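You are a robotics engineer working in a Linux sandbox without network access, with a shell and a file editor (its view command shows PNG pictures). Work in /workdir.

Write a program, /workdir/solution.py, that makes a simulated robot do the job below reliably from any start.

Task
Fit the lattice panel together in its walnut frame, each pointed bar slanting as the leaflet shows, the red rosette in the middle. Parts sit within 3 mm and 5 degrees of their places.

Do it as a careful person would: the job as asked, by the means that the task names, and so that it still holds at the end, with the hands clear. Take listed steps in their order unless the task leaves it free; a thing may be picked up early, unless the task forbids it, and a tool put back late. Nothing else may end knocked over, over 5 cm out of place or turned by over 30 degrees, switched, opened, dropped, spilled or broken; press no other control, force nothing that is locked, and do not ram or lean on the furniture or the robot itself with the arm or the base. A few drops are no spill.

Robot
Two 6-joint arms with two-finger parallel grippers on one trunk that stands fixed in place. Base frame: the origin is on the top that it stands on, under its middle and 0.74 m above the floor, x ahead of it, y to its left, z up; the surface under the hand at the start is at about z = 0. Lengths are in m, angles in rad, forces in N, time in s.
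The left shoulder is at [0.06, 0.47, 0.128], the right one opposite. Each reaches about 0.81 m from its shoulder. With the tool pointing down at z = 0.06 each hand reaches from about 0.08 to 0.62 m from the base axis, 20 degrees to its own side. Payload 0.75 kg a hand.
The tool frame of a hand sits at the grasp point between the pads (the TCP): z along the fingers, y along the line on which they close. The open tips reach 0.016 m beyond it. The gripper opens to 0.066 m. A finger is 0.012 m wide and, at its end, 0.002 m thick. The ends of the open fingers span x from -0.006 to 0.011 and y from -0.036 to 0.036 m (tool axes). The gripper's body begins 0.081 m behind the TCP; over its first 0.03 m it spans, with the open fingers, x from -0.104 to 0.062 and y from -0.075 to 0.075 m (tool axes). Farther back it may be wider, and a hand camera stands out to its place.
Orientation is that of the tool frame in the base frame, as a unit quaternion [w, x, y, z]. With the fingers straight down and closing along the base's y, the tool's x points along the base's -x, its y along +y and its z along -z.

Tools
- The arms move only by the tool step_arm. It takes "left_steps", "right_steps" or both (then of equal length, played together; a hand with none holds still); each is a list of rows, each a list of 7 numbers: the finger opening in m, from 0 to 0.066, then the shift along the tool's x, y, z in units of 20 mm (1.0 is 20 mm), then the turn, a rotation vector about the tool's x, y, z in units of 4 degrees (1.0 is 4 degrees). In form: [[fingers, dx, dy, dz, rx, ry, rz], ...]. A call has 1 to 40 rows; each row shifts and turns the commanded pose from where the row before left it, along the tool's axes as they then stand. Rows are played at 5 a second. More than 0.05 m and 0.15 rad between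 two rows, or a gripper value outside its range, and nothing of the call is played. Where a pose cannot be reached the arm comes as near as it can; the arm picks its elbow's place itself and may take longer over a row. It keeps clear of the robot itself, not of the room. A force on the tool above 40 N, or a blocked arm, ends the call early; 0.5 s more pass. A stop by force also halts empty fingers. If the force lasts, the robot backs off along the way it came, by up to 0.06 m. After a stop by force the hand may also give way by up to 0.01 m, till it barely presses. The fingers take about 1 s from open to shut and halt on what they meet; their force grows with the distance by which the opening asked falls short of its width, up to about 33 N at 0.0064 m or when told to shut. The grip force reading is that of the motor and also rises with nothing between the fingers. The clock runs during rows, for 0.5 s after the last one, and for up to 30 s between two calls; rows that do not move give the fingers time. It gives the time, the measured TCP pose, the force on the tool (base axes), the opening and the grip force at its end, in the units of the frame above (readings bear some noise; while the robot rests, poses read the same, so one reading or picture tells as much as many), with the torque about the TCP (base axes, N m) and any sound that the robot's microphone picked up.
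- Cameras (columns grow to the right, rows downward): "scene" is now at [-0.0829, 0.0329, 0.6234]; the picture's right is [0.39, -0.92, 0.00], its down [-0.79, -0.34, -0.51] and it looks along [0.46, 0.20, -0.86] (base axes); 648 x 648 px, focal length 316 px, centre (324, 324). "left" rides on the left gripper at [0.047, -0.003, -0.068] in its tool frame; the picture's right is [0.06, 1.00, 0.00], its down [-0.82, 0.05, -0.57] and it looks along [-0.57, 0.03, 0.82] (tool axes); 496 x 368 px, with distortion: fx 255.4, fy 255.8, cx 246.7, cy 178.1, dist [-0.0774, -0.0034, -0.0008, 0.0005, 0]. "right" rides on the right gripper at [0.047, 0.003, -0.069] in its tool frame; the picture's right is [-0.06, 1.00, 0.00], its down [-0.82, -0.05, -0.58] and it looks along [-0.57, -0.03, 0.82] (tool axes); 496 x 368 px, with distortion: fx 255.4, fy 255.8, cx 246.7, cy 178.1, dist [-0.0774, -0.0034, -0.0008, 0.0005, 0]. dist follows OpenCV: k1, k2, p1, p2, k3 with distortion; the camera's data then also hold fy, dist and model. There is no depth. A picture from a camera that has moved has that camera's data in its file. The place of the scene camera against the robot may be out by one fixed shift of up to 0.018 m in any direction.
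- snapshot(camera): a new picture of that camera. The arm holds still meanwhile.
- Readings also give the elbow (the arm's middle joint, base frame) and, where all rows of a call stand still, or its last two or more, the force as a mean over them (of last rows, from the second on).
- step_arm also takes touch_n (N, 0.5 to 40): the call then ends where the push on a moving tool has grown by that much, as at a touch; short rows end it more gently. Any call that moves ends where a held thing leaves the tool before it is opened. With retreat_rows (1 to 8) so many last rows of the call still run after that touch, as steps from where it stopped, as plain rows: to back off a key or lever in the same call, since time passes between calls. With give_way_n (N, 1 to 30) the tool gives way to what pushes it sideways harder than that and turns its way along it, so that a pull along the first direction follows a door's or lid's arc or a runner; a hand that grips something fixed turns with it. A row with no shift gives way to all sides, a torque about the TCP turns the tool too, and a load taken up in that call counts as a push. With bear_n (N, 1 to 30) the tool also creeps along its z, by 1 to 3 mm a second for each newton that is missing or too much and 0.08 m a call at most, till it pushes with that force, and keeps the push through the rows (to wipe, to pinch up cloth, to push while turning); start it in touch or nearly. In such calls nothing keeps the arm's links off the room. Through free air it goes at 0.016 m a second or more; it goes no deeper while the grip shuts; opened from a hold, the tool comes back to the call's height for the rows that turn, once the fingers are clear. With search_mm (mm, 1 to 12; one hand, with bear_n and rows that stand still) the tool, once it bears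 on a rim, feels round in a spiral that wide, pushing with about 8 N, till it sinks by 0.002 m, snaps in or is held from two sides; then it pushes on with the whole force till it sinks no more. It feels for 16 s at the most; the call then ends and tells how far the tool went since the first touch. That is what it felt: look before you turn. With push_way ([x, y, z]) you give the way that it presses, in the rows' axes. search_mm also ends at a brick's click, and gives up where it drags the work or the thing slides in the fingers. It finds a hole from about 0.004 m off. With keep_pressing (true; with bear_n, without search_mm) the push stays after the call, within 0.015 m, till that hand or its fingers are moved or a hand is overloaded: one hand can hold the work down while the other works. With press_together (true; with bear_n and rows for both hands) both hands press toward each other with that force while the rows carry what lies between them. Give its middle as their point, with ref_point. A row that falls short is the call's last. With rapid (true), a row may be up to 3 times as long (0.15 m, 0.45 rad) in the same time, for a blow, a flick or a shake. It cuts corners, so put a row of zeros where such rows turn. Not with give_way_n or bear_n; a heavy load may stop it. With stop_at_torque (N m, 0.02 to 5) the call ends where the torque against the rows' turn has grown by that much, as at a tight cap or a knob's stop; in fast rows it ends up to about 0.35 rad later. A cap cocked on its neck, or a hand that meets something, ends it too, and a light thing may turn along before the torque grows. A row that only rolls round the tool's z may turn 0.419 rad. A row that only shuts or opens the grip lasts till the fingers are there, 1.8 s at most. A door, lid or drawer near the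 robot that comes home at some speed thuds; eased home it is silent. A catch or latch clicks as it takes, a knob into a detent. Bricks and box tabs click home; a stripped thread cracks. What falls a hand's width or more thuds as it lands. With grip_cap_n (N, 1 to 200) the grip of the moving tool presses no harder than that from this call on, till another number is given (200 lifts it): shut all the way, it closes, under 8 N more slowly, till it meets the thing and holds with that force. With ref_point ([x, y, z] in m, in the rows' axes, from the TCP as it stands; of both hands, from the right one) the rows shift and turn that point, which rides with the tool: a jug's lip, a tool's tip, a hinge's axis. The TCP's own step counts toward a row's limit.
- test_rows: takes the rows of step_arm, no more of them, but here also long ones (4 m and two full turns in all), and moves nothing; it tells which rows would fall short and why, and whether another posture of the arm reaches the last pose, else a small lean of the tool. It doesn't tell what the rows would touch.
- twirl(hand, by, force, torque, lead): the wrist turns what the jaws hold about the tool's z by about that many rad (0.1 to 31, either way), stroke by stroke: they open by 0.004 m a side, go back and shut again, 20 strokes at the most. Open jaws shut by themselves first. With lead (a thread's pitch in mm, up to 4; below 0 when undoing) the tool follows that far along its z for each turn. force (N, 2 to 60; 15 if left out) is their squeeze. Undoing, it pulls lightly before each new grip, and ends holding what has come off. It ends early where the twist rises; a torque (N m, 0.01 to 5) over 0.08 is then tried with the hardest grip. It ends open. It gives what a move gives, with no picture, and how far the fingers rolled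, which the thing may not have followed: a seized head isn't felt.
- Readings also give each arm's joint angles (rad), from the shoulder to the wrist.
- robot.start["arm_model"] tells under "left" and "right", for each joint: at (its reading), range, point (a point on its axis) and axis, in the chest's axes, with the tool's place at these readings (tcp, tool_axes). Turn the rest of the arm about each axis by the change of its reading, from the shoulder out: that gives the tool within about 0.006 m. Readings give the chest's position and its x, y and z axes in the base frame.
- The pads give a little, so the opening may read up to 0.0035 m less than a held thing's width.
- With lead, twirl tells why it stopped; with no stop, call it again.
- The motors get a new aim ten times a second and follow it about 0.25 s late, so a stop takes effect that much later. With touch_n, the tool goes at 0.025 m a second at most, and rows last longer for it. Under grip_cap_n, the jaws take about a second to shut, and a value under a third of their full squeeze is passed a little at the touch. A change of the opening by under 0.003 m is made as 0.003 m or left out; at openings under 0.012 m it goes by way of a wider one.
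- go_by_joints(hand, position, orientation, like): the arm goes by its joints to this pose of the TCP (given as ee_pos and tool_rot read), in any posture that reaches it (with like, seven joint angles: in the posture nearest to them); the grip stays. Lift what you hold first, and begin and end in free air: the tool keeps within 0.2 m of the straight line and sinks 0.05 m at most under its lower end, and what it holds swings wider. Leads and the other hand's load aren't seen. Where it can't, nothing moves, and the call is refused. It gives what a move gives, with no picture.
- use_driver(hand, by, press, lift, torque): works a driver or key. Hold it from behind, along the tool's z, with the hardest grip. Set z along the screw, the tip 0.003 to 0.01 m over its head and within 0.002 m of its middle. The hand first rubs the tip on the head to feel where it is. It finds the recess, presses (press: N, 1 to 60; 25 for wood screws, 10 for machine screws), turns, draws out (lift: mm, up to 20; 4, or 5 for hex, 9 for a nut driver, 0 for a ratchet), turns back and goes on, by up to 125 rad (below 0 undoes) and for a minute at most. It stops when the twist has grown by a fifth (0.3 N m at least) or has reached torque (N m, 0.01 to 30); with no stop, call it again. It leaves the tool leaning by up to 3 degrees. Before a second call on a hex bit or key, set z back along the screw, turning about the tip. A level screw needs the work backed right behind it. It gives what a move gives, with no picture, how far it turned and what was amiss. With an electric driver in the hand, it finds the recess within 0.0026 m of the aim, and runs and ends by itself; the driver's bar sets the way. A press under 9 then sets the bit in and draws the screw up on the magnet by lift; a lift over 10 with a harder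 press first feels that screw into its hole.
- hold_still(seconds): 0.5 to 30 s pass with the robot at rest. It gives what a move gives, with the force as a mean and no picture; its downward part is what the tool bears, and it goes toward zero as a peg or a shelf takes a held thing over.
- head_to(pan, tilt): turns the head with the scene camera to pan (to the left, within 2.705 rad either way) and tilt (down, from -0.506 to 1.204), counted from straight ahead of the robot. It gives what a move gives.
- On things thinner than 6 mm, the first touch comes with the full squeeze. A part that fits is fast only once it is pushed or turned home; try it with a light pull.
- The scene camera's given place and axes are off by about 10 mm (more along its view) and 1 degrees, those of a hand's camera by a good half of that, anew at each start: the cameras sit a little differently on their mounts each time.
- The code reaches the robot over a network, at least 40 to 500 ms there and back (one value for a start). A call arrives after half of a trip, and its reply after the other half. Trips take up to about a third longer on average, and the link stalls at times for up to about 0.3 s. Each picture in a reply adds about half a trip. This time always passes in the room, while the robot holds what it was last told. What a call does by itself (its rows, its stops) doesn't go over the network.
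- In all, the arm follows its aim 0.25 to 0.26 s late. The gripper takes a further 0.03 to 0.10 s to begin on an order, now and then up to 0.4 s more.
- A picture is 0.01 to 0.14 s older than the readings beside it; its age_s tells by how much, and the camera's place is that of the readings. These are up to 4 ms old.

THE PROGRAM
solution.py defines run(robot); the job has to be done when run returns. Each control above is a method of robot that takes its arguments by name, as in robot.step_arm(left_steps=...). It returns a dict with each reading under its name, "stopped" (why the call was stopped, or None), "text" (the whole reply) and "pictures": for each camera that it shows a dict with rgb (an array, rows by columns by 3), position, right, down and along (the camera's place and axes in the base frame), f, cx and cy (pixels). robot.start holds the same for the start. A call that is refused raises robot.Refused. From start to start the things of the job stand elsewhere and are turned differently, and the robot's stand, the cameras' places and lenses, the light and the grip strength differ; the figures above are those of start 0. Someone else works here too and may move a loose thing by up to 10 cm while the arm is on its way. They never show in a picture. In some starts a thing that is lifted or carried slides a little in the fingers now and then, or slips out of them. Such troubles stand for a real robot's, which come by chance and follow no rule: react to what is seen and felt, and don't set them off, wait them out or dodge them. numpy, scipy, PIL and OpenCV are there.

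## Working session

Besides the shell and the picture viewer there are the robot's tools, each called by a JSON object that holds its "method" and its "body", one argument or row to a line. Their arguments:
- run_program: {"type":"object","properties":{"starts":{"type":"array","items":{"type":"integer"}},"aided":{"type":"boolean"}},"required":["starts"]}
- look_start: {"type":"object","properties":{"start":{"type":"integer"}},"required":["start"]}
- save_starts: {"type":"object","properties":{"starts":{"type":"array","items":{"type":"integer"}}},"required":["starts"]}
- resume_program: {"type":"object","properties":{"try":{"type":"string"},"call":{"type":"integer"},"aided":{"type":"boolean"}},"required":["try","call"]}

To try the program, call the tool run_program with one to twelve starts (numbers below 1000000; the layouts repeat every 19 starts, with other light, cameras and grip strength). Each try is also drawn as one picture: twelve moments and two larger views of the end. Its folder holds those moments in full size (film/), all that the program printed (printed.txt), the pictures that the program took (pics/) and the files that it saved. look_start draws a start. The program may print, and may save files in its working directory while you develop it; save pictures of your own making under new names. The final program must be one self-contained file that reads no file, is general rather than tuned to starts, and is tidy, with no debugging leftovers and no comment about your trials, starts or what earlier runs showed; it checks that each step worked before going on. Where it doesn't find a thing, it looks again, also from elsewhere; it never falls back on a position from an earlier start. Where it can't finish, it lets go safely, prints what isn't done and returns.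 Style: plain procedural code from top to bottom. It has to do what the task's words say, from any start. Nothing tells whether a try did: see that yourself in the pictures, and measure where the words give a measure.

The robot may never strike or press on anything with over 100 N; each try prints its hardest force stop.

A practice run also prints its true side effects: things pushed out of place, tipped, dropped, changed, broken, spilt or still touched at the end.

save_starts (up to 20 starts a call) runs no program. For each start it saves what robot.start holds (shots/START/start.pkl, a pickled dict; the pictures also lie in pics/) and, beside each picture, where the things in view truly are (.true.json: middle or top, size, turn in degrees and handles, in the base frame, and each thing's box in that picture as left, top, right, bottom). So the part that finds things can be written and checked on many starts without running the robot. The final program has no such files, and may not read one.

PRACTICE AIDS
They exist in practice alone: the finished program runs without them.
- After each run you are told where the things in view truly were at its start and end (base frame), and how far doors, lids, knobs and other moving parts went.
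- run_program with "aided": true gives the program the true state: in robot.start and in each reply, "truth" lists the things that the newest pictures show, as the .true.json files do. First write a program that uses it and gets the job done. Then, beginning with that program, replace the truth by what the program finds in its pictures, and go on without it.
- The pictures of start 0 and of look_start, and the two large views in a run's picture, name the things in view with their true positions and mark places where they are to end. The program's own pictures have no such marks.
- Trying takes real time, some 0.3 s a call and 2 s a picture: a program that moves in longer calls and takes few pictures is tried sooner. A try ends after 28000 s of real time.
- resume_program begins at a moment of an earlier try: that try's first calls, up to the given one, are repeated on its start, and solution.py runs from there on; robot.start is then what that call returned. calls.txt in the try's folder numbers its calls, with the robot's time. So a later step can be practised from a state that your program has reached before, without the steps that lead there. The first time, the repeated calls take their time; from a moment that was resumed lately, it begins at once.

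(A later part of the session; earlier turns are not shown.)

```bash
cd /workdir; cat src/a_vision.py src/b_find.py
```

```text
import cv2
import numpy as np
from scipy.optimize import least_squares, linear_sum_assignment
from scipy.spatial.transform import Rotation

MAT, FELT, WALNUT, MAPLE, OAK, RED, BLACK, WHITE, ANY = range(9)
# per material: mean and spread of ln(R/G), ln(B/G) and ln(brightness / the mat's brightness)
COLOURS = np.array([
    [-0.14, -0.125, -0.15, 0.045, 0.045, 0.40],
    [-0.13, 0.19, -0.55, 0.06, 0.08, 0.35],
    [0.25, -0.15, -0.55, 0.075, 0.07, 0.55],
    [0.04, -0.17, 0.30, 0.05, 0.065, 0.30],
    [0.18, -0.46, -0.05, 0.07, 0.11, 0.42],
    [0.85, -0.25, -0.45, 0.28, 0.16, 0.50],
    [-0.02, -0.02, -1.30, 0.05, 0.06, 0.45],
    [-0.02, 0.00, 0.25, 0.04, 0.045, 0.35]])
# per material: how readily it passes for each of them in glare or deep shade
ALIKE = np.float32([
    [1.0, 0.2, 0.0, 0.0, 0.0, 0.0, 0.3, 0.1],
    [0.1, 1.0, 0.0, 0.0, 0.0, 0.0, 0.8, 0.0],
    [0.0, 0.0, 1.0, 0.0, 0.1, 0.1, 0.2, 0.0],
    [0.0, 0.0, 0.1, 1.0, 0.3, 0.0, 0.0, 0.9],
    [0.0, 0.0, 0.4, 0.4, 1.0, 0.0, 0.0, 0.1],
    [0.0, 0.0, 0.1, 0.0, 0.0, 1.0, 0.0, 0.0],
    [0.0, 0.0, 0.0, 0.0, 0.0, 0.0, 1.0, 0.0],
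    [0.0, 0.0, 0.0, 0.0, 0.0, 0.0, 0.0, 1.0],
    [0.8, 0.8, 0.8, 0.8, 0.8, 0.8, 0.8, 0.8]])
LINE = 10


def turn(v):
    return cv2.Rodrigues(np.array(v, float))[0]


def turn_of(R):
    return Rotation.from_matrix(R).as_rotvec()


def squared(axes):
    return Rotation.from_matrix(np.array(axes).T).as_matrix()


def placed(p, R=None):
    T = np.eye(4)
    T[:3, 3] = p
    if R is not None:
        T[:3, :3] = R
    return T


def flat(x, y, z, yaw):
    return placed([x, y, z], turn([0, 0, yaw]))


def yaw_of(T):
    return np.arctan2(T[1, 0], T[0, 0])


def wrapped(angle, period=2 * np.pi):
    return (angle + period / 2) % period - period / 2


def inv(T):
    return placed(-T[:3, :3].T @ T[:3, 3], T[:3, :3].T)


def apply(T, P):
    return np.asarray(P, float) @ T[:3, :3].T + T[:3, 3]


def twist(d):
    return placed(d[:3], turn(d[3:]))


def twist_of(T):
    return np.r_[T[:3, 3], turn_of(T[:3, :3])]


def prism(outline, z0, z1, material):
    """A convex upright prism as planes (normal, offset); the outline runs anticlockwise."""
    a = np.array(outline, float)
    d = np.roll(a, -1, 0) - a
    n = np.c_[d[:, 1], -d[:, 0]] / np.linalg.norm(d, axis=1)[:, None]
    planes = np.c_[n, np.zeros(len(a)), (n * a).sum(1)]
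    return np.vstack([planes, [0, 0, 1, z1], [0, 0, -1, -z0]]), material


def box(x0, x1, y0, y1, z0, z1, material):
    return prism([(x0, y0), (x1, y0), (x1, y1), (x0, y1)], z0, z1, material)


def rim(outline, z, closed=True):
    pts = [(x, y, z) for x, y in outline]
    return list(zip(pts, pts[1:] + pts[:1] if closed else pts[1:]))


def posts(outline, z0, z1):
    return [((x, y, z0), (x, y, z1)) for x, y in outline]


def shape(solids, edges, spacing=0.002):
    """A model to track: its solids and points spread along its edges."""
    points, tangents, ids = [], [], []
    for k, (a, b) in enumerate(edges):
        a, b = np.array(a, float), np.array(b, float)
        length = np.linalg.norm(b - a)
        n = max(2, round(length / spacing)) if length > 0.003 else 1
        points.append(a + (b - a) * ((np.arange(n) + 0.5) / n)[:, None])
        tangents.append(np.tile((b - a) / n, (n, 1)))
        ids += [k] * n
    return dict(solids=solids, points=np.vstack(points), tangents=np.vstack(tangents), ids=np.array(ids), edges=edges)


def frame_shape(OUT=0.1077, IN=0.09215, POCKET=0.0971, SLOT=0.0045, PITCH=0.032, TOP=0.022, FLOOR=0.0063):
    solids, edges = [box(-IN, IN, -IN, IN, 0, FLOOR, FELT)], []
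    line = [(IN, -IN)]
    for c in (-PITCH, PITCH):
        line += [(IN, c - SLOT), (POCKET, c - SLOT), (POCKET, c + SLOT), (IN, c + SLOT)]
    line.append((IN, IN))
    for k in range(4):
        Q = turn([0, 0, k * np.pi / 2])
        side = [box(POCKET, OUT, -OUT, OUT, 0, TOP, WALNUT), box(IN, POCKET, -IN, IN, 0, FLOOR, FELT)]
        for a, b in ((-POCKET, -PITCH - SLOT), (-PITCH + SLOT, PITCH - SLOT), (PITCH + SLOT, POCKET)):
            side.append(box(IN, POCKET, a, b, 0, TOP, WALNUT))
        solids += [(np.c_[p[:, :3] @ Q.T, p[:, 3]], m) for p, m in side]
        outer = [(OUT, -OUT), (OUT, OUT)]
        lines = rim(line, TOP, False) + rim(line, FLOOR, False) + posts(line[1:-1], FLOOR, TOP)
        lines += rim(outer, TOP, False) + posts(outer[:1], 0, TOP)
        edges += [(Q @ a, Q @ b) for a, b in lines]
    return shape(solids, edges)


def strip_shape(notch_up, L=0.0965, W=0.004, H=0.009, PITCH=0.032, NOTCH=0.0048):
    s = 1 if notch_up else -1
    solids = [box(-L, L, -W, W, *sorted((0, -s * H)), MAPLE)]
    profile = [(-L, -s * H), (-L, s * H)]
    for a, b in ((-L, -PITCH - NOTCH), (-PITCH + NOTCH, PITCH - NOTCH), (PITCH + NOTCH, L)):
        solids.append(box(a, b, -W, W, *sorted((0, s * H)), MAPLE))
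    for c in (-PITCH, PITCH):
        profile += [(c - NOTCH, s * H), (c - NOTCH, 0), (c + NOTCH, 0), (c + NOTCH, s * H)]
    profile += [(L, s * H), (L, -s * H)]
    edges = [((x, -W, z), (x, W, z)) for x, z in profile if abs(x) == L]
    for y in (-W, W):
        pts = [(x, y, z) for x, z in profile]
        edges += list(zip(pts, pts[1:] + pts[:1]))
    return shape(solids, edges)


def bar_shape(L=0.039, W=0.004, H=0.009, TIP=0.0043):
    outline = [(-L, 0), (TIP - L, -W), (L - TIP, -W), (L, 0), (L - TIP, W), (TIP - L, W)]
    return shape([prism(outline, -H, H, OAK)], rim(outline, H) + rim(outline, -H) + posts(outline, -H, H), 0.0015)


def rosette_shape(R=0.0275, H=0.013):
    ring = [(R * np.cos(a), R * np.sin(a)) for a in np.arange(48) * np.pi / 24]
    return shape([prism(ring, -H, H, RED)], rim(ring, H) + rim(ring, -H))


def colour_features(rgb):
    ln = np.log(rgb + 8)
    return np.stack([ln[..., 0] - ln[..., 1], ln[..., 2] - ln[..., 1], np.log(rgb.mean(-1) + 8)], -1)


def mat_colour(features):
    """The colour features of the green mat in a picture, or None if it shows too little of it."""
    F = features[::2, ::2].reshape(-1, 3)
    F = F[(F[:, 0] < -0.03) & (F[:, 1] < 0.0) & (F[:, 0] + F[:, 1] < -0.14) & (F[:, 2] > 4.0)]
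    if len(F) < 1500:
        return None
    return np.r_[np.median(F[:, :2], 0), np.percentile(F[:, 2], 70)]


def camera_pose(pic):
    return placed(pic['position'], squared([pic['right'], pic['down'], pic['along']]))


def make_view(pic, mat=None):
    """A picture freed of distortion, with the likelihood of each material at each pixel."""
    rgb = pic['rgb'].astype(np.float32)
    f, cx, cy = pic['f'], pic['cx'] - 0.5, pic['cy'] - 0.5
    valid = np.ones(rgb.shape[:2], np.uint8)
    if 'dist' in pic:
        K = np.array([[f, 0, cx], [0, pic['fy'], cy], [0, 0, 1]])
        cx, cy, size = cx + 35, cy + 25, (rgb.shape[1] + 70, rgb.shape[0] + 50)
        maps = cv2.initUndistortRectifyMap(K, np.array(pic['dist'], float), None,
                                           np.array([[f, 0, cx], [0, f, cy], [0, 0, 1]]), size, cv2.CV_32FC1)
        rgb = np.clip(cv2.remap(rgb, *maps, cv2.INTER_CUBIC), 0, 255)
        valid = cv2.erode(cv2.remap(valid, *maps, cv2.INTER_NEAREST), np.ones((5, 5), np.uint8))
    features = colour_features(cv2.GaussianBlur(rgb, (0, 0), 0.9))
    seen = mat_colour(features)
    mat = seen if seen is not None else mat if mat is not None else np.r_[COLOURS[MAT, :2], 5.0]
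    F = (features - (mat - [*COLOURS[MAT, :2], 0])).astype(np.float32)
    grain = (2.0 / np.exp(features[..., 2]))[..., None] ** 2 * np.float32([1, 1, 0])
    score = []
    for c in COLOURS.astype(np.float32):
        var = c[3:] ** 2 + grain
        score.append(-3.5 * np.log1p(((F - c[:3]) ** 2 / var).sum(-1) / 4) - 0.5 * np.log(var[..., 0] * var[..., 1] * var[..., 2]))
    score = np.exp(np.stack(score, -1))
    likely = score / score.sum(-1, keepdims=True) * valid[..., None]
    return dict(rgb=rgb, likely=likely.astype(np.float32), fingers=np.zeros_like(valid), f=f, c=np.array([cx, cy]), mat=mat, T=camera_pose(pic))


def pixels(view, P):
    X = apply(inv(view['T']), P)
    return X[..., :2] / np.maximum(X[..., 2:], 1e-3) * view['f'] + view['c']


def rays(view, uv):
    d = np.concatenate([(uv - view['c']) / view['f'], np.ones(uv.shape[:-1] + (1,))], -1) @ view['T'][:3, :3].T
    return d / np.linalg.norm(d, axis=-1, keepdims=True)


def on_plane(view, uv, z):
    d = rays(view, np.asarray(uv, float))
    return view['T'][:3, 3] + d * ((z - view['T'][2, 3]) / np.minimum(d[..., 2], -1e-3))[..., None]


def sample(image, uv):
    uv = uv.astype(np.float32)
    flat_uv = uv.reshape(-1, uv.shape[-2], 2)
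    parts = [cv2.remap(np.ascontiguousarray(image[..., k:k + 4]), flat_uv, None, cv2.INTER_LINEAR) for k in range(0, image.shape[2], 4)]
    return np.concatenate([p.reshape(uv.shape[:-1] + (-1,)) for p in parts], -1)


def cast(bodies, origin, dirs):
    """Distance, material and surface normal of what each ray meets first; the mat if nothing else."""
    dist = np.full(len(dirs), 9.0)
    material = np.full(len(dirs), MAT)
    normal = np.tile([0, 0, 1.0], (len(dirs), 1))
    for body in bodies:
        R = body['T'][:3, :3]
        o, d = (origin - body['T'][:3, 3]) @ R, dirs @ R
        radius = np.linalg.norm(body['shape']['points'], axis=1).max() + 0.003
        near = np.flatnonzero(o @ o - (d @ o) ** 2 < radius ** 2)
        d = d[near].T
        for planes, m in body['shape']['solids']:
            slope = planes[:, :3] @ d
            t = (planes[:, 3] - planes[:, :3] @ o)[:, None] / np.where(slope == 0, 1e-12, slope)
            entering = np.where(slope < 0, t, -9)
            t0 = entering.max(0, initial=-9)
            hit = (t0 > 0) & (t0 < np.where(slope < 0, 9, t).min(0, initial=9)) & (t0 < dist[near] - 1e-6)
            k = near[hit]
            dist[k], material[k] = t0[hit], m
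            normal[k] = planes[entering[:, hit].argmax(0), :3] @ R.T
    return dist, material, normal


def visible_edges(view, bodies):
    """The models' edge points that the view should show, with the materials on their two sides."""
    tracked = [k for k, b in enumerate(bodies) if 'sigma' in b]
    owner = np.concatenate([np.full(len(bodies[k]['shape']['points']), k) for k in tracked])
    local = np.vstack([bodies[k]['shape']['points'] for k in tracked])
    ids = np.concatenate([bodies[k]['shape']['ids'] for k in tracked])
    P = np.vstack([apply(bodies[k]['T'], bodies[k]['shape']['points']) for k in tracked])
    step = np.vstack([bodies[k]['shape']['tangents'] @ bodies[k]['T'][:3, :3].T for k in tracked])
    uv = pixels(view, P)
    along = pixels(view, P + step) - uv
    span = np.linalg.norm(along, axis=1)
    h, w = view['fingers'].shape
    origin = view['T'][:3, 3]
    ok = (uv > 3).all(1) & (uv < [w - 4, h - 4]).all(1) & ((P - origin) @ view['T'][:3, 2] > 0.02) & (span > 0.3)
    k = np.flatnonzero(ok)
    held = np.array([b.get('held', False) for b in bodies])[owner]
    k = k[held[k] | (view['fingers'][uv[k, 1].astype(int), uv[k, 0].astype(int)] == 0)]
    k = k[cast(bodies, origin, rays(view, uv[k]))[0] > np.linalg.norm(P[k] - origin, axis=1) - 4e-4]
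    n = np.c_[-along[k, 1], along[k, 0]] / span[k, None]
    probes = uv[k, None] + n[:, None] * np.array([-3, -0.4, 0.4, 3])[:, None]
    _, material, normal = cast(bodies, origin, rays(view, probes).reshape(-1, 3))
    material, up = material.reshape(-1, 4), normal[:, 2].reshape(-1, 4) > 0.7
    own = np.array([b['shape']['solids'][0][1] for b in bodies])[owner[k]]
    behind = held[k, None] & (material != own[:, None])
    material[behind], up[behind] = ANY, True
    plain = (material[:, 0] == material[:, 1]) & (material[:, 2] == material[:, 3])
    sharp = (up[:, 0] == up[:, 1]) & (up[:, 2] == up[:, 3])
    good = plain & ((material[:, 1] != material[:, 2]) | (sharp & (up[:, 1] != up[:, 2])))
    weight = np.minimum(span[k] / 4, 1) * np.where(sharp, 1, 0.15)
    k = k[good]
    return dict(owner=owner[k], local=local[k], uv=uv[k], n=n[good], a=material[good, 1], b=material[good, 2],
                rising=np.where(up[good, 2], 1, -1), weight=weight[good], line=np.unique(owner[k] * 1000 + ids[k], return_inverse=True)[1])


def find_edges(view, e, reach):
    """For each expected edge point, the offset in pixels to the real edge, whether there is one, and whether a finger hides it."""
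    s = np.arange(-reach - 4, reach + 4.1, 0.5)
    uv = e['uv'][:, None] + e['n'][:, None] * s[:, None]
    side = np.c_[e['n'][:, 1], -e['n'][:, 0]][:, None]
    rgb = (sample(view['rgb'], uv - side) + sample(view['rgb'], uv) + sample(view['rgb'], uv + side)) / 3
    likely = sample(view['likely'], uv)
    rows = np.arange(len(uv))
    pa, pb = (np.einsum('nsm,nm->ns', likely, ALIKE[e[k]]) for k in 'ab')
    match = np.sqrt((pa[:, :-16] + pa[:, 3:-13]) * (pb[:, 16:] + pb[:, 13:-3])) / 2
    change = (rgb[:, 10:-6] - rgb[:, 6:-10]) / np.sqrt(rgb[:, 8:-8].mean(-1, keepdims=True) + 20)
    same = e['a'] == e['b']
    brighter = change.sum(-1) * e['rising'][:, None] / 1.7
    strength = np.where(same[:, None], np.maximum(brighter, -0.7 * brighter), np.linalg.norm(change, axis=-1))
    score = match * np.minimum(strength, 1 + 0.2 * strength) * (1 - 0.35 * (s[8:-8] / reach) ** 2)
    best = score.argmax(1)
    found = (match[rows, best] > 0.4) & (strength[rows, best] > np.where(same, 1.2, 0.9)) & (best > 0) & (best < score.shape[1] - 1)
    window = rgb[rows[:, None], best[:, None] + np.arange(2, 15)]
    towards = window[:, -3:].mean(1) - window[:, :3].mean(1)
    slope = np.maximum((np.diff(window, axis=1) * towards[:, None]).sum(-1), 0) ** 2 + 1e-9
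    offset = s[8:-8][best] + (slope * np.arange(-2.75, 2.8, 0.5)).sum(1) / slope.sum(1)
    middle = likely[:, len(s) // 2 - 5:len(s) // 2 + 6]
    hidden = (middle[..., BLACK] + 1 - middle.sum(-1)).max(1) > 0.5
    return offset, found, hidden


def fit(view, bodies, reaches=(12, 6, 3, 2)):
    """Moves the bodies, each within its sigma, until their edges lie on the picture's. Those that ride also move with the first.
    Each gets its support: the share of its edges in sight that were met."""
    sigma = np.concatenate([b.get('sigma', np.zeros(6)) for b in bodies])
    rides = np.array([b.get('rides', False) for b in bodies])
    pivots = [placed(b.get('pivot', np.zeros(3))) for b in bodies]
    x, free = np.zeros(len(sigma)), sigma > 0
    for b in bodies:
        b.update(support=0.0, met=0.0, shown=0.0)
    for reach in reaches:
        e = visible_edges(view, bodies)
        if len(e['uv']) < 5:
            return None
        offset, found, hidden = find_edges(view, e, reach)
        target = e['uv'] + e['n'] * offset[:, None]
        trust = found * e['weight'] / (1 + np.bincount(e['line'], found * e['weight'])[e['line']] / LINE)
        for tolerance in (reach, reach * 0.6, reach * 0.35, reach * 0.25):
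            Ts = inv(view['T']) @ np.array([b['T'] for b in bodies])
            X = np.einsum('nij,nj->ni', Ts[e['owner'], :3, :3], e['local']) + Ts[e['owner'], :3, 3]
            error = ((target - X[:, :2] / X[:, 2:] * view['f'] - view['c']) * e['n']).sum(1)
            g = view['f'] / X[:, 2:] * np.c_[e['n'], -(e['n'] * X[:, :2]).sum(1) / X[:, 2]]
            J = np.zeros((len(X), len(sigma)))
            for k, T in enumerate(Ts @ pivots):
                moved = (e['owner'] == k) | (rides[e['owner']] & (k == 0))
                J[moved, 6 * k:6 * k + 6] = np.c_[g[moved] @ T[:3, :3], np.cross(X[moved] - T[:3, 3], g[moved]) @ T[:3, :3]]
            J = J[:, free] * sigma[free]
            weight = trust / (1 + (error / tolerance) ** 2) ** 2 / (0.35 + 0.1 * reach) ** 2
            H = J.T @ (J * weight[:, None]) + np.eye(free.sum())
            d = np.zeros(len(sigma))
            d[free] = np.linalg.solve(H, J.T @ (weight * error) - x[free] / sigma[free]) * sigma[free]
            x += d
            carry = bodies[0]['T'] @ twist(d[:6]) @ inv(bodies[0]['T'])
            for k, b in enumerate(bodies):
                b['T'] = (carry @ b['T'] if rides[k] else b['T']) @ pivots[k] @ twist(d[6 * k:6 * k + 6]) @ inv(pivots[k])
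    e.update(error=error, found=found, good=found & (np.abs(error) < 1.1), hidden=hidden)
    cov = np.zeros((len(sigma), len(sigma)))
    cov[np.ix_(free, free)] = np.linalg.inv(H) * np.outer(sigma[free], sigma[free])
    for k, b in enumerate(bodies):
        weight = e['weight'] * (e['owner'] == k) / (1 + np.bincount(e['line'], e['weight'])[e['line']] / LINE)
        met, shown = weight[e['good']].sum(), weight[e['good'] | ~hidden].sum()
        b.update(met=met, shown=shown, support=met / (shown + 0.3), cov=cov[6 * k:6 * k + 6, 6 * k:6 * k + 6])
    return e


# ---------------------------------------------------------------- finding things

SHAPES = dict(frame=frame_shape(), lower=strip_shape(True), upper=strip_shape(False), bar=bar_shape(), rosette=rosette_shape())
# per kind: materials, half length, half width and height
OUTLINES = dict(frame=([WALNUT], 0.1077, 0.1077, 0.022), strip=([MAPLE, WHITE], 0.0965, 0.004, 0.018),
                bar=([OAK], 0.037, 0.004, 0.018), rosette=([RED], 0.0275, 0.0275, 0.026))
SORT = dict(frame='frame', strip='strip', lower='strip', upper='strip', bar='bar', rosette='rosette')
LEAN = 0.364
TABLE = (np.array([0.33, 0.0]), np.array([0.36, 0.8]))


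def table_grid(centre, half, cell):
    xs, ys = (c + np.arange(-h, h + cell / 2, cell) for c, h in zip(centre, np.broadcast_to(half, 2)))
    return np.stack(np.meshgrid(xs, ys, 0.0, indexing='ij'), -1)[:, :, 0]


def seen_at(view, P):
    """The likelihood of each material where the view shows these points; all zero outside the picture."""
    ahead = (P - view['T'][:3, 3]) @ view['T'][:3, 2] > 0.02
    return sample(view['likely'], np.where(ahead[..., None], pixels(view, P), -9))


def outline_masks(kind, yaw, cell):
    """From above: the inside of a thing, a band along its sides and the spots beyond its ends."""
    _, length, width, _ = OUTLINES[kind]
    n = int(np.ceil((np.hypot(length, width) + 0.014) / cell))
    x, y = np.meshgrid(np.arange(-n, n + 1) * cell, np.arange(-n, n + 1) * cell, indexing='ij')
    u, v = np.abs(x * np.cos(yaw) + y * np.sin(yaw)), np.abs(y * np.cos(yaw) - x * np.sin(yaw))
    if kind == 'frame':
        off = np.abs(np.maximum(u, v) - 0.1) - 0.0077
    elif kind == 'rosette':
        off = np.hypot(u, v) - length
    else:
        off = np.maximum(u - length, v - width)
    band = (off > 0.005) & (off < 0.011)
    masks = [off < -0.001, band, band & (v < width) if width < length else band]
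    return [m.astype(np.float32) / m.sum() for m in masks]


def find_things(view, kind, centre, half, cell, least=0.5):
    """Places (score, pose) where the view shows a thing of this kind standing on the table, the best first."""
    materials, length, width, height = OUTLINES[kind]
    grid = table_grid(centre, np.add(half, length), cell)
    levels = np.stack([seen_at(view, grid + [0, 0, height * k]) for k in (0.3 if kind == 'frame' else 0.15, 0.5, 0.85)])
    hidden = 1 - levels.sum(-1) + levels[..., BLACK]
    solid = (levels[..., materials].sum(-1) + 0.45 * hidden).min(0)
    ground = (levels[..., MAT] + levels[..., FELT] + 0.45 * hidden).max(0)
    beside = solid if kind == 'frame' else (solid + 1 - ground) / 2
    yaws = np.radians(dict(frame=np.arange(-45, 45, 3), strip=np.arange(-90, 90, 2.5), bar=np.arange(-90, 90, 6), rosette=[0])[kind])
    scores = []
    for yaw in yaws:
        inside, band, ends = outline_masks(kind, yaw, cell)
        scores.append(cv2.filter2D(solid, -1, inside - 0.3 * ends, borderType=cv2.BORDER_CONSTANT) - 0.8 * cv2.filter2D(beside, -1, band))
    scores = np.array(scores)
    best, which = scores.max(0), scores.argmax(0)
    best[(np.abs(grid[..., :2] - centre) > half).any(-1)] = 0
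    found = []
    while best.max() > least and len(found) < 12:
        at = np.unravel_index(best.argmax(), best.shape)
        T = flat(*grid[at][:2], 0 if kind == 'frame' else height / 2, yaws[which[at]])
        found.append((best[at], T))
        best[(np.abs(apply(inv(T), grid)[..., :2]) < [length + 0.012, width + 0.009]).all(-1)] = 0
    return found


def find_easels(views):
    """For each y of the table, the x from which on a leaflet or the wall stands on it, leaning back."""
    grid = table_grid(*TABLE, 0.004)
    covered = np.zeros(grid.shape[:2], np.uint8)
    for view in views:
        levels = np.stack([seen_at(view, grid + [LEAN * z, 0, z]) for z in np.arange(0.002, 0.16, 0.013)])
        paper = levels[..., MAPLE] + levels[..., WHITE]
        here = (paper[0] > 0.5) & (paper.mean(0) > 0.3) & (levels[..., MAT].max(0) < 0.5) & (grid[..., 0] > 0.3)
        covered |= cv2.morphologyEx(here.astype(np.uint8), cv2.MORPH_OPEN, np.ones((1, 9), np.uint8))
    covered[-1] = 1
    foot = covered.argmax(0)
    foot = cv2.morphologyEx(foot.astype(np.uint8)[None], cv2.MORPH_OPEN, np.ones((1, 25), np.uint8))[0]
    free = (np.arange(len(grid))[:, None] < foot).astype(np.uint8)
    distance = (cv2.distanceTransform(free, cv2.DIST_L2, 5) - cv2.distanceTransform(1 - free, cv2.DIST_L2, 5)) * 0.004
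    return dict(y=grid[0, :, 1], x=grid[foot, 0, 0], corner=grid[0, 0, :2], distance=distance)


def easel_distance(easels, P):
    cells = np.rint((np.stack([P[..., 0] - LEAN * P[..., 2], P[..., 1]], -1) - easels['corner']) / 0.004).astype(int)
    cells = np.clip(cells, 0, np.array(easels['distance'].shape) - 1)
    return np.maximum(easels['distance'][cells[..., 0], cells[..., 1]], P[..., 2] - 0.28)


def read_slants(view, easels):
    """The leaflet's view from above: per cell, row by row, how clearly its bar rises (+) or falls (-) to the right."""
    ys, zs = np.arange(0.7, -0.5, -0.001), np.arange(0.2, -0.02, -0.001)
    foot = np.interp(ys, easels['y'], cv2.medianBlur(easels['x'].astype(np.float32)[None], 5)[0])
    uv = pixels(view, np.stack(np.broadcast_arrays(foot + LEAN * zs[:, None], ys, zs[:, None]), -1))
    red = sample(view['likely'], uv)[..., RED]
    light = sample(view['rgb'], uv).mean(-1)
    paper = cv2.morphologyEx(cv2.blur(light, (5, 5)), cv2.MORPH_CLOSE, np.ones((125, 125), np.uint8))
    panel, fullest = None, 0.85
    for share in (0.4, 0.5, 0.6, 0.7):
        dark = np.zeros(light.shape, np.uint8)
        outlines = cv2.findContours((light < share * paper).astype(np.uint8), cv2.RETR_LIST, cv2.CHAIN_APPROX_NONE)[0]
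        for outline in outlines:
            if max(cv2.boundingRect(outline)[2:]) < 170:
                cv2.fillPoly(dark, [outline], 1)
        dark = cv2.morphologyEx(dark, cv2.MORPH_OPEN, np.ones((17, 17), np.uint8))
        for contour in cv2.findContours(dark, cv2.RETR_EXTERNAL, cv2.CHAIN_APPROX_NONE)[0]:
            (u, v), size, angle = cv2.minAreaRect(contour)
            full = cv2.contourArea(contour) / (size[0] * size[1] + 1)
            square = 70 < min(size) and max(size) < min(135, 1.25 * min(size)) and abs(wrapped(angle, 90)) < 8
            if square and full > fullest and red[int(v), int(u)] > 0.4:
                panel, fullest = contour[:, 0], full
    if panel is None:
        return None
    rim_px = uv[panel[:, 1], panel[:, 0]].astype(np.float32)
    corners = rim_px[[(panel @ d).argmax() for d in ([-1, -1], [1, -1], [1, 1], [-1, 1])]]
    centre = corners.mean(0)
    corners = centre + (corners - centre) * np.sqrt(cv2.contourArea(rim_px) / cv2.contourArea(corners))
    to_picture = cv2.getPerspectiveTransform(np.float32([[-1, -1], [1, -1], [1, 1], [-1, 1]]) * np.float32(0.1077), np.float32(corners))
    steps = np.r_[-0.02:-0.007:6j, 0.007:0.02:6j]
    cells = np.array([(c, r) for r in (-0.064, 0, 0.064) for c in (-0.064, 0, 0.064)])
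    lines = cells[:, None, None] + np.array([[1, -1], [1, 1]])[:, None] * steps[:, None]
    wood = sample(view['rgb'], cv2.perspectiveTransform(lines.reshape(-1, len(steps), 2), to_picture))[..., 0].reshape(9, 2, -1).mean(-1)
    return np.log((wood[:, 0] + 1) / (wood[:, 1] + 1)).reshape(3, 3)
```

```bash
cd /workdir; cat src/c_arm.py src/d_survey.py
```

```text
# ---------------------------------------------------------------- the arms

JOINTS = [0, 1, 3, 4, 5, 6]
FRICTION = np.array([4.5, 10, 7, 3.3, 3.3, 5]) * 1e-3
OPEN = 0.066
TRAVEL = 0.08
DOWN = np.diag([1.0, -1.0, -1.0])
WAIST = 1.335
NOTHING = np.zeros((0, 3))
BODY = np.array([(x, y, z) for z in (-0.081, -0.111) for x, y in
                 ((-0.104, -0.03), (-0.104, 0.03), (-0.03, -0.075), (-0.03, 0.075), (0.035, -0.075), (0.035, 0), (0.035, 0.075))]
                + [(-0.104, 0, -0.15), (0, -0.075, -0.081), (0, 0.075, -0.081)]
                + [(x, y, -0.2) for x in (-0.035, 0.035) for y in (-0.035, 0.035)])
CAMERA = np.array([(x, y, z) for x, z in ((0.064, -0.056), (0.075, -0.078)) for y in (-0.022, 0.022)])
FINGERS = np.array([(0, y, z) for y, z in ((-0.02, 0.012), (0.02, 0.012), (-0.045, -0.04), (0.045, -0.04))])
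FINGER = np.array([(7.7, 0, 16), (-1.5, 0, 16), (-30, 5, -62), (-10, 100, -55), (19, 70, -37), (19, 24, -36), (7.7, 2, 16)]) * 1e-3


def make_arm(start, hand):
    model = start['arm_model'][hand]
    chest = placed(start['chest position'], squared(start['chest axes']))
    axes = np.array(model['axis'])[JOINTS] @ chest[:3, :3].T
    home = chest @ placed(model['tcp'], squared(model['tool_axes']))
    at = np.array(model['at'])[JOINTS]
    return dict(hand=hand, at=at, read=at, home=home, aim=home, limits=np.array(model['range'])[JOINTS],
                axes=axes / np.linalg.norm(axes, axis=1)[:, None], points=apply(chest, np.array(model['point'])[JOINTS]),
                mount=inv(home) @ camera_pose(start['pictures'][hand]), errors=np.zeros(12), way=np.zeros(6),
                play=np.c_[np.zeros(6), FRICTION], doubt=FRICTION[:, None, None] ** 2 * np.diag([9, 0.1]),
                opening=OPEN, width=start[hand + '_gripper_width'], load=NOTHING, parked=False)


def forward(arm, q, jacobian=False):
    R, t = np.eye(3), np.zeros(3)
    axes, points = np.zeros((6, 3)), np.zeros((6, 3))
    for j in range(6):
        axes[j], points[j] = R @ arm['axes'][j], R @ arm['points'][j] + t
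        S = turn(axes[j] * (q[j] - arm['at'][j]))
        R, t = S @ R, S @ (t - points[j]) + points[j]
    T = placed(t, R) @ arm['home']
    return (T, np.c_[np.cross(axes, T[:3, 3] - points), axes].T) if jacobian else T


def gap(A, B):
    """The shift and the turn from pose A to pose B, in base axes."""
    return np.r_[B[:3, 3] - A[:3, 3], turn_of(B[:3, :3] @ A[:3, :3].T)]


def solve(arm, T, q):
    q = np.array(q, float)
    for _ in range(15):
        now, J = forward(arm, q, True)
        error = gap(now, T)
        if np.abs(error).max() < 2e-5:
            return q
        step = np.linalg.solve(J.T @ J + 1e-6 * np.eye(6), J.T @ error)
        q += step * min(1, 0.5 / np.abs(step).max())
    return None


def wrist_reach(arm, T):
    return np.linalg.norm(apply(T, [0, 0, -0.2]) - arm['points'][1])


def posture(arm, T):
    """The joint angles, elbow up, that put the tool at T with some room to spare; None if there are none."""
    if not 0.15 < wrist_reach(arm, T) < 0.592:
        return None
    out = apply(T, [0, 0, -0.2]) - arm['points'][1]
    side, bearing = np.sign(arm['axes'][0, 2]), np.arctan2(out[1], out[0])
    spread, rise = np.arccos(np.linalg.norm(out) / 0.607), np.arctan2(out[2], np.hypot(*out[:2]))
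    q = np.array([side * bearing, 1.37 - rise - spread, 0.2 + 2 * spread, 0, np.pi / 2 + rise - spread, 0])
    now, J = forward(arm, q, True)
    q[5] = np.sign(J[5, 5]) * wrapped(yaw_of(T) - yaw_of(now))
    q = solve(arm, T, q)
    if q is None:
        return None
    q[5] = wrapped(q[5] - arm['errors'][5]) + arm['errors'][5]
    room = np.minimum(q - arm['errors'][:6] - arm['limits'][:, 0], arm['limits'][:, 1] - q + arm['errors'][:6])
    return q if room.min() > 0.09 and q[4] > 0.2 and abs(q[0] - arm['errors'][0]) < WAIST + 0.01 else None


def joints(arm):
    return arm['read'] + arm['errors'][:6]


def tool(arm):
    return forward(arm, joints(arm))


def true_camera(arm, read, errors):
    return forward(arm, read + errors[:6]) @ arm['mount'] @ twist(errors[6:])


def take_reading(job, reply):
    for hand, arm in job['arms'].items():
        q = np.array(reply[hand + '_joint angles'])[JOINTS]
        T, J = forward(arm, q, True)
        arm['read'] = q + np.linalg.pinv(J[:3]) @ (reply[hand + '_ee_pos'] - T[:3, 3])
        arm['width'] = reply[hand + '_gripper_width']


def mask_fingers(view, T, width):
    for side in (-1, 1):
        outline = (FINGER + [0, width / 2, 0]) * [1, side, 1]
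        cv2.fillPoly(view['fingers'], [pixels(view, apply(T, outline)).astype(np.int32)], 1)
    view['fingers'] = cv2.dilate(view['fingers'], np.ones((15, 15), np.uint8))


def look(job, arm):
    picture = job['robot'].snapshot(camera=arm['hand'])['pictures'][arm['hand']]
    view = make_view(picture, arm.get('mat'))
    read = solve(arm, view['T'] @ inv(arm['mount']), arm['read'])
    arm.update(mat=view['mat'], read=arm['read'] if read is None else read)
    view['T'] = true_camera(arm, arm['read'], arm['errors'])
    mask_fingers(view, tool(arm), arm['width'])
    return view


def learn_play(arm, lag, distance):
    """Refines each joint's sag and friction from how far off its aim it came to rest after a move (a Kalman filter)."""
    P = arm['doubt'] + FRICTION[:, None, None] ** 2 * np.diag(np.array([1, 0.003]) * distance ** 2 + [0.01, 0.002])
    H = np.c_[np.ones(6), -arm['way']]
    PH = np.einsum('jab,jb->ja', P, H)
    gain = PH / ((PH * H).sum(1) + (0.2 * FRICTION) ** 2)[:, None]
    arm['play'] = arm['play'] + gain * (lag - (arm['play'] * H).sum(1))[:, None]
    arm['play'][:, 1] = np.clip(arm['play'][:, 1], 0.4 * FRICTION, 1.8 * FRICTION)
    arm['doubt'] = P - gain[:, :, None] * PH[:, None]


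def follow(job, arm, path, opening=None, touching=False):
    """Takes the arm through these joint angles, a row each, aiming past the joints' friction. False if it was stopped."""
    arm['opening'] = arm['opening'] if opening is None else opening
    arm['parked'] = False
    first = last = joints(arm)
    rows = []
    for q in path:
        moves = np.abs(q - last) > 0.0012
        arm['way'], last = np.where(moves, np.sign(q - last), arm['way']), np.where(moves, q, last)
        asked = q - arm['errors'][:6] - arm['play'][:, 0] + arm['way'] * arm['play'][:, 1]
        aim = forward(arm, asked)
        step = twist_of(inv(arm['aim']) @ aim)
        n = int(max(np.linalg.norm(step[:3]) / 0.048, np.linalg.norm(step[3:]) / 0.145)) + 1
        for k in range(n):
            shift = turn(-step[3:] * k / n) @ step[:3] / n
            rows.append([float(v) for v in (arm['opening'], *shift / 0.02, *step[3:] / n / np.radians(4))])
        arm['aim'] = aim
    for k in range(0, len(rows), 40):
        reply = job['robot'].step_arm(**{arm['hand'] + '_steps': rows[k:k + 40]})
        take_reading(job, reply)
        if reply['stopped'] or 'out of reach' in reply['text']:
            arm.update(aim=forward(arm, arm['read']), way=np.zeros(6))
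            return False
    if not touching:
        learn_play(arm, arm['read'] - asked, np.linalg.norm((joints(arm) - first)[1:5]))
    return True


def between(A, B, t):
    d = gap(A, B) * t
    return placed(A[:3, 3] + d[:3], turn(d[3:]) @ A[:3, :3])


def glide(job, arm, poses, opening=None, touching=False, pace=0.02):
    """Takes the tool in straight lines through these poses, by pace a row at the most."""
    path, A = [joints(arm)], tool(arm)
    for B in poses:
        d = gap(A, B)
        n = int(max(np.linalg.norm(d[:3]), 0.15 * np.linalg.norm(d[3:])) / pace) + 1
        for k in range(1, n + 1):
            path.append(solve(arm, between(A, B, k / n), path[-1]))
            if path[-1] is None:
                return False
        A = B
    return follow(job, arm, path[1:], opening, touching)


def settle(job, arm, T, within=0.001, tries=4):
    """Corrects the tool's pose until the readings put it at T."""
    for _ in range(tries):
        error = gap(tool(arm), T)
        if max(np.linalg.norm(error[:3]), 0.1 * np.linalg.norm(error[3:])) < within:
            return True
        if not glide(job, arm, [T]):
            return False
    return np.linalg.norm(gap(tool(arm), T)[:3]) < 0.004


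def grip(job, arm, opening, rows=1):
    """Moves the fingers alone."""
    arm['opening'] = opening
    take_reading(job, job['robot'].step_arm(**{arm['hand'] + '_steps': [[opening, 0, 0, 0, 0, 0, 0]] * rows}))


def raised(T, height):
    return placed([0, 0, height]) @ T


def carried(Ts, points):
    return np.einsum('...ij,nj->...ni', Ts[..., :3, :3], points) + Ts[..., None, :3, 3]


def clearance(job, Ts, load):
    """How far a hand at each of these poses, with what it holds, stays from the leaflets, the trunk and the arms' bases."""
    P = carried(Ts, np.vstack([BODY, FINGERS, CAMERA, load]))
    room = np.minimum(easel_distance(job['easels'], P), np.hypot(P[..., 0], P[..., 1]) - np.where(P[..., 2] < 0.03, 0.05, 0.035))
    radius = np.repeat([0.088, 0.088, 0.06, 0.07], [len(BODY), len(FINGERS), len(CAMERA), len(load)])
    for arm in job['arms'].values():
        off = np.linalg.norm(P[..., :2] - arm['points'][1, :2], axis=-1)
        room = np.minimum(room, np.maximum(off - radius, P[..., 2] - 0.22))
    return room.min(-1)


def strain(job, arm, Ts):
    """How awkward each of these working poses and the way down to it are: 0 if easy, infinite if out of reach."""
    above = Ts.copy()
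    above[..., 2, 3] = np.maximum(above[..., 2, 3], TRAVEL)
    both = np.stack([Ts, above])
    out = carried(both, [[0, 0, -0.2]])[..., 0, :] - arm['points'][1]
    reach, bearing = np.linalg.norm(out, axis=-1), np.arctan2(out[0, ..., 1], out[0, ..., 0])
    waist = np.abs(bearing - np.sign(arm['axes'][0, 2]) * arm['errors'][0])
    slope = np.arcsin(out[..., 2] / reach) - np.arccos(np.minimum(reach / 0.607, 1))
    forearm = np.stack([np.cos(bearing) * np.cos(slope), np.sin(bearing) * np.cos(slope), np.sin(slope)], -1)
    hinge = np.cross(forearm, Ts[..., :3, 2])
    bend = np.linalg.norm(hinge, axis=-1)
    roll = np.arccos(np.clip((hinge * Ts[..., :3, 1]).sum(-1) / (bend + 1e-9), -1, 1))
    room = clearance(job, both, NOTHING).min(0)
    low = carried(Ts, np.vstack([BODY, CAMERA]))[..., 2].min(-1)
    margins = np.stack([(0.59 - reach.max(0)) / 0.04, (reach.min(0) - 0.155) / 0.03, (WAIST - waist) / 0.05, (2.75 - roll.max(0)) / 0.3,
                        (bend.min(0) - 0.3) / 0.2, (room - 0.008) / 0.03, (low - 0.022) / 0.025])
    return np.where(margins.min(0) > 0, 6 * (np.maximum(1 - margins, 0) ** 2).sum(0), np.inf)


def spread_out(arm, stops):
    path = []
    for a, b in zip(stops, stops[1:]):
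        speed = forward(arm, (a + b) / 2, True)[1] @ (b - a)
        n = int(max(np.linalg.norm(speed[:3]) / 0.035, np.linalg.norm(speed[3:]) / 0.125)) + 1
        path += [a + (b - a) * k / n for k in range(1, n + 1)]
    return path


def travel(job, arm, T, opening=None):
    """Takes the tool to T above the things on the table, by the shortest way round that stays clear."""
    for other in job['arms'].values():
        if other is not arm and not other['parked'] and not park(job, other):
            return False
    return swing(job, arm, T, opening)


def swing(job, arm, T, opening=None):
    now = tool(arm)
    if now[2, 3] < TRAVEL - 0.015 and not glide(job, arm, [raised(now, TRAVEL - now[2, 3])]):
        return False
    a, b, goal = joints(arm), posture(arm, raised(T, max(0, TRAVEL - T[2, 3]))), posture(arm, T)
    if b is None or goal is None:
        return False
    ways = [[a, b], [a, np.r_[a[:5], b[5]], b], [a, np.r_[b[:5], a[5]], b]]
    for radius in (0.44, 0.36, 0.28):
        tucked = posture(arm, placed(np.r_[arm['points'][1, :2] + [radius, 0], max(now[2, 3], TRAVEL + 0.01)], turn([0, 0, np.pi]) @ DOWN))
        via = [[np.r_[waist, tucked[1:5], roll] for roll in (a[5], b[5])] for waist in (a[0], b[0])]
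        ways += [[a, via[0][0], via[1][1], b], [a, via[0][0], via[0][1], via[1][1], b], [a, via[0][0], via[1][0], via[1][1], b]]
    best = None
    for stops in ways:
        path = spread_out(arm, stops + [goal])
        poses = np.array([forward(arm, q) for q in path])
        room = np.minimum(clearance(job, poses, arm['load']), poses[:, 2, 3] - min(TRAVEL, T[2, 3]) + 0.035)
        cost = len(path) + 3000 * np.maximum(0.02 - room, 0).max() + 300 * np.maximum(0.02 - room, 0).sum()
        if best is None or cost < best[0]:
            best = cost, path
        if room.min() > 0.02 and stops is ways[0]:
            break
    return follow(job, arm, best[1], opening)


def park(job, arm):
    T = placed(np.r_[arm['points'][1, :2] + [0.27, 0], 0.27], turn([0, 0, np.pi]) @ DOWN)
    arm['parked'] = swing(job, arm, T) or swing(job, arm, T)
    return arm['parked']


# ---------------------------------------------------------------- looking round and calibrating

ARM_SIGMA = np.r_[0.012, 0.012, 0.012, 0.03, 0.03, 0.06, 0.006, 0.006, 0.008, 0.01, 0.01, 0.01]
PANS = (0.45, 0.0, -0.45)


def scene_views(job):
    for arm in job['arms'].values():
        if not arm['parked']:
            park(job, arm)
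    views = []
    for pan, fix in zip(PANS, job['fixes']):
        job['robot'].head_to(pan=pan, tilt=1.0)
        views.append(make_view(job['robot'].snapshot(camera='scene')['pictures']['scene']))
        views[-1]['T'] = fix @ views[-1]['T']
    return views


def level(T, z=0.0):
    return flat(T[0, 3], T[1, 3], z, yaw_of(T))


def quarter_turn(T, like):
    """The turn by whole right angles that brings T's heading nearest to that of another pose."""
    return flat(0, 0, 0, np.round((yaw_of(like) - yaw_of(T)) / (np.pi / 2)) * np.pi / 2)


def frame_in(view, near, half, cell, least=0.4):
    """The frame as a view of uncertain pose shows it, fitted with full freedom; None if it isn't found."""
    for _, T in find_things(view, 'frame', near, half, cell, least)[:1]:
        body = dict(shape=SHAPES['frame'], T=T, sigma=np.r_[0.02, 0.02, 0.012, 0.04, 0.04, 0.06])
        span = view['f'] * 0.012 / np.linalg.norm(view['T'][:3, 3] - T[:3, 3])
        if fit(view, [body], [max(2, round(span * k)) for k in (1.5, 1, 0.5, 0.25, 0, 0)]) and body['support'] > 0.45 and body['met'] > 30:
            return body
    return None


def frame_on_table(views):
    found = [f for view in views for f in find_things(view, 'frame', *TABLE, 0.004, 0.35)]
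    return max(found, key=lambda f: f[0])[1] if found else None


def adjust(job):
    """Finds the joints' offsets, the cameras' seats and the frame's place that best explain all sightings of the frame.
    False, with nothing changed, if they can't be explained."""
    arms = list(job['arms'].values())
    sigma = np.r_[ARM_SIGMA, ARM_SIGMA, 0.05, 0.05, 0.2]
    guess = job['frame']

    def misfit(z):
        x = z * sigma
        frame = guess @ flat(x[24], x[25], 0, x[26])
        out = [z]
        for k, arm in enumerate(arms):
            for read, seen, whiten in arm['sightings']:
                out.append(whiten @ twist_of(inv(true_camera(arm, read, x[12 * k:12 * k + 12]) @ seen) @ frame))
        return np.concatenate(out)

    result = least_squares(misfit, np.r_[arms[0]['errors'], arms[1]['errors'], 0, 0, 0] / sigma, max_nfev=15)
    note('adjust', [len(arm['sightings']) for arm in arms], 'worst %.1f %.1f' % (np.abs(result.fun[:27]).max(), np.abs(result.fun[27:]).max()))  #D
    if np.abs(result.fun).max() > 4.5:
        return False
    x = result.x * sigma
    job['frame'] = guess @ flat(x[24], x[25], 0, x[26])
    for k, arm in enumerate(arms):
        arm['errors'] = x[12 * k:12 * k + 12]
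    return True


def viewpoint(job, arm, bearing, back, height, aside):
    """A pose from which the hand's camera faces the frame, as near as the arm allows to the one asked for."""
    centre, shoulder = job['frame'][:2, 3], arm['points'][1, :2]
    way = np.arctan2(*(shoulder - centre)[::-1]) + bearing
    wanted = centre + back * np.array([np.cos(way), np.sin(way)])
    spots = table_grid(wanted, 0.2, 0.02).reshape(-1, 3)[:, :2]
    spots = spots[np.linalg.norm(spots - centre, axis=1) > 0.06]
    poses = np.array([flat(*spot, height, np.arctan2(*(spot - centre)[::-1]) + aside) @ placed([0, 0, 0], DOWN) for spot in spots])
    return poses[(strain(job, arm, poses) + np.linalg.norm(spots - wanted, axis=1) / 0.03).argmin()]


def calibrate(job, arm):
    """Looks at the frame from several sides to learn where the hand and its camera truly are. False if the sightings disagree."""
    for stand in ((0, 0.13, 0.16, 0), (-0.8, 0.09, 0.09, -0.3), (-1.6, 0.11, 0.15, 0), (0, 0.07, 0.08, 0.3),
                  (0.8, 0.11, 0.15, 0.3), (1.6, 0.09, 0.09, 0), (0, 0.18, 0.1, -0.3)):
        if not travel(job, arm, viewpoint(job, arm, *stand), OPEN):
            continue
        view = look(job, arm)
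        body = frame_in(view, job['frame'][:2, 3], 0.07, 0.003, 0.25)
        if body is None:
            save('noframe', view)  #D
            continue
        turned = quarter_turn(body['T'], job['frame'])
        cov = np.kron(np.eye(2), turned[:3, :3].T) @ body['cov'] @ np.kron(np.eye(2), turned[:3, :3])
        whiten = np.linalg.inv(np.linalg.cholesky(4 * cov + np.diag(np.r_[[3e-4] * 3, [1.5e-3] * 3] ** 2)))
        arm['sightings'].append((arm['read'], inv(view['T']) @ body['T'] @ turned, whiten))
        if not adjust(job):
            return False
    return len(arm['sightings']) >= 3


def footprint_distance(kind, T, P):
    """How far points lie, seen from above, outside a thing of this kind at T."""
    _, length, width, _ = OUTLINES[SORT[kind]]
    local = np.abs(apply(inv(level(T)), P)[..., :2])
    if kind == 'rosette':
        return np.linalg.norm(local, axis=-1) - length
    off = local - [length, width]
    return np.linalg.norm(np.maximum(off, 0), axis=-1) + np.minimum(off.max(-1), 0)


def list_parts(job, views, least=0.52):
    """What the scene views show of loose parts on the table."""
    parts = []
    for kind in ('strip', 'bar', 'rosette'):
        found = sorted((f for view in views for f in find_things(view, kind, *TABLE, 0.003, least)), key=lambda f: -f[0])
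        for _, T in found:
            same = any(p['kind'] == kind and footprint_distance(kind, p['T'], T[:3, 3]) < 0.011 for p in parts)
            if not same and easel_distance(job['easels'], T[:3, 3]) > 0 and footprint_distance('frame', job['frame'], T[:3, 3]) > 0:
                parts.append(dict(kind=kind, T=T))
    return parts


def survey(job, least=0.52):
    """Finds the frame and the loose parts anew, with both arms out of the way."""
    views = scene_views(job)
    T = frame_on_table(views)
    if T is not None:
        job['frame'] = T @ quarter_turn(T, job['frame'])
    job['parts'] = list_parts(job, views, least)
    note('survey', job['frame'][:2, 3] * 1e3, [p['kind'] for p in job['parts']])  #D


def begin(robot):
    """Finds the frame, calibrates both hands and the scene camera on it, reads the leaflet and lists the parts."""
    job = dict(robot=robot, arms={hand: make_arm(robot.start, hand) for hand in ('left', 'right')}, fixes=[np.eye(4)] * len(PANS),
               easels=find_easels([make_view(robot.start['pictures']['scene'])]), places=[], parts=[], ready=False)
    DBG['job'] = job  #D
    views = scene_views(job)
    for _ in range(5):
        job.update(easels=find_easels(views), frame=frame_on_table(views))
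        for arm in job['arms'].values():
            arm.update(sightings=[], errors=np.zeros(12))
        before = views
        agreed = job['frame'] is not None and all(calibrate(job, arm) for arm in job['arms'].values())
        views = scene_views(job)
        if not agreed:
            continue
        seen = [[frame_in(view, job['frame'][:2, 3], 0.06, 0.003) for view in pair] for pair in zip(before, views)]
        shifts = [gap(a['T'] @ quarter_turn(a['T'], b['T']), b['T']) for a, b in seen if a and b]
        note('shifts', [mm(d) for d in shifts])  #D
        if shifts and min(np.hypot(d[0], d[1]) + 0.1 * abs(d[5]) for d in shifts) < 0.004:
            break
    else:
        return job
    for k, (view, (_, body)) in enumerate(zip(views, seen)):
        if body is not None:
            job['fixes'][k] = job['frame'] @ inv(body['T'] @ quarter_turn(body['T'], job['frame']))
            view['T'] = job['fixes'][k] @ view['T']
    job['easels'] = find_easels(views)
    job['parts'] = list_parts(job, views)
    slants = [s for s in (read_slants(view, job['easels']) for view in views + before) if s is not None]
    note('slants', len(slants), np.sum(slants, 0).ravel(), [p['kind'] for p in job['parts']])  #D
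    if slants:
        job.update(places=list_places(np.sum(slants, 0)), ready=True)
    return job


def list_places(slants):
    """Where each part belongs, in the frame's axes."""
    places = [('lower', flat(x, 0, 0.0153, np.pi / 2)) for x in (0.032, -0.032)]
    places += [('upper', flat(0, y, 0.0153, 0)) for y in (0.032, -0.032)]
    places += [('rosette', flat(0, 0, 0.0193, np.pi / 4))]
    places += [('bar', flat(0.064 * (1 - r), 0.064 * (1 - c), 0.0153, -np.sign(slants[r, c]) * np.pi / 4))
               for r in range(3) for c in range(3) if (r, c) != (1, 1)]
    return [dict(kind=kind, T=T, done=False) for kind, T in places]
```

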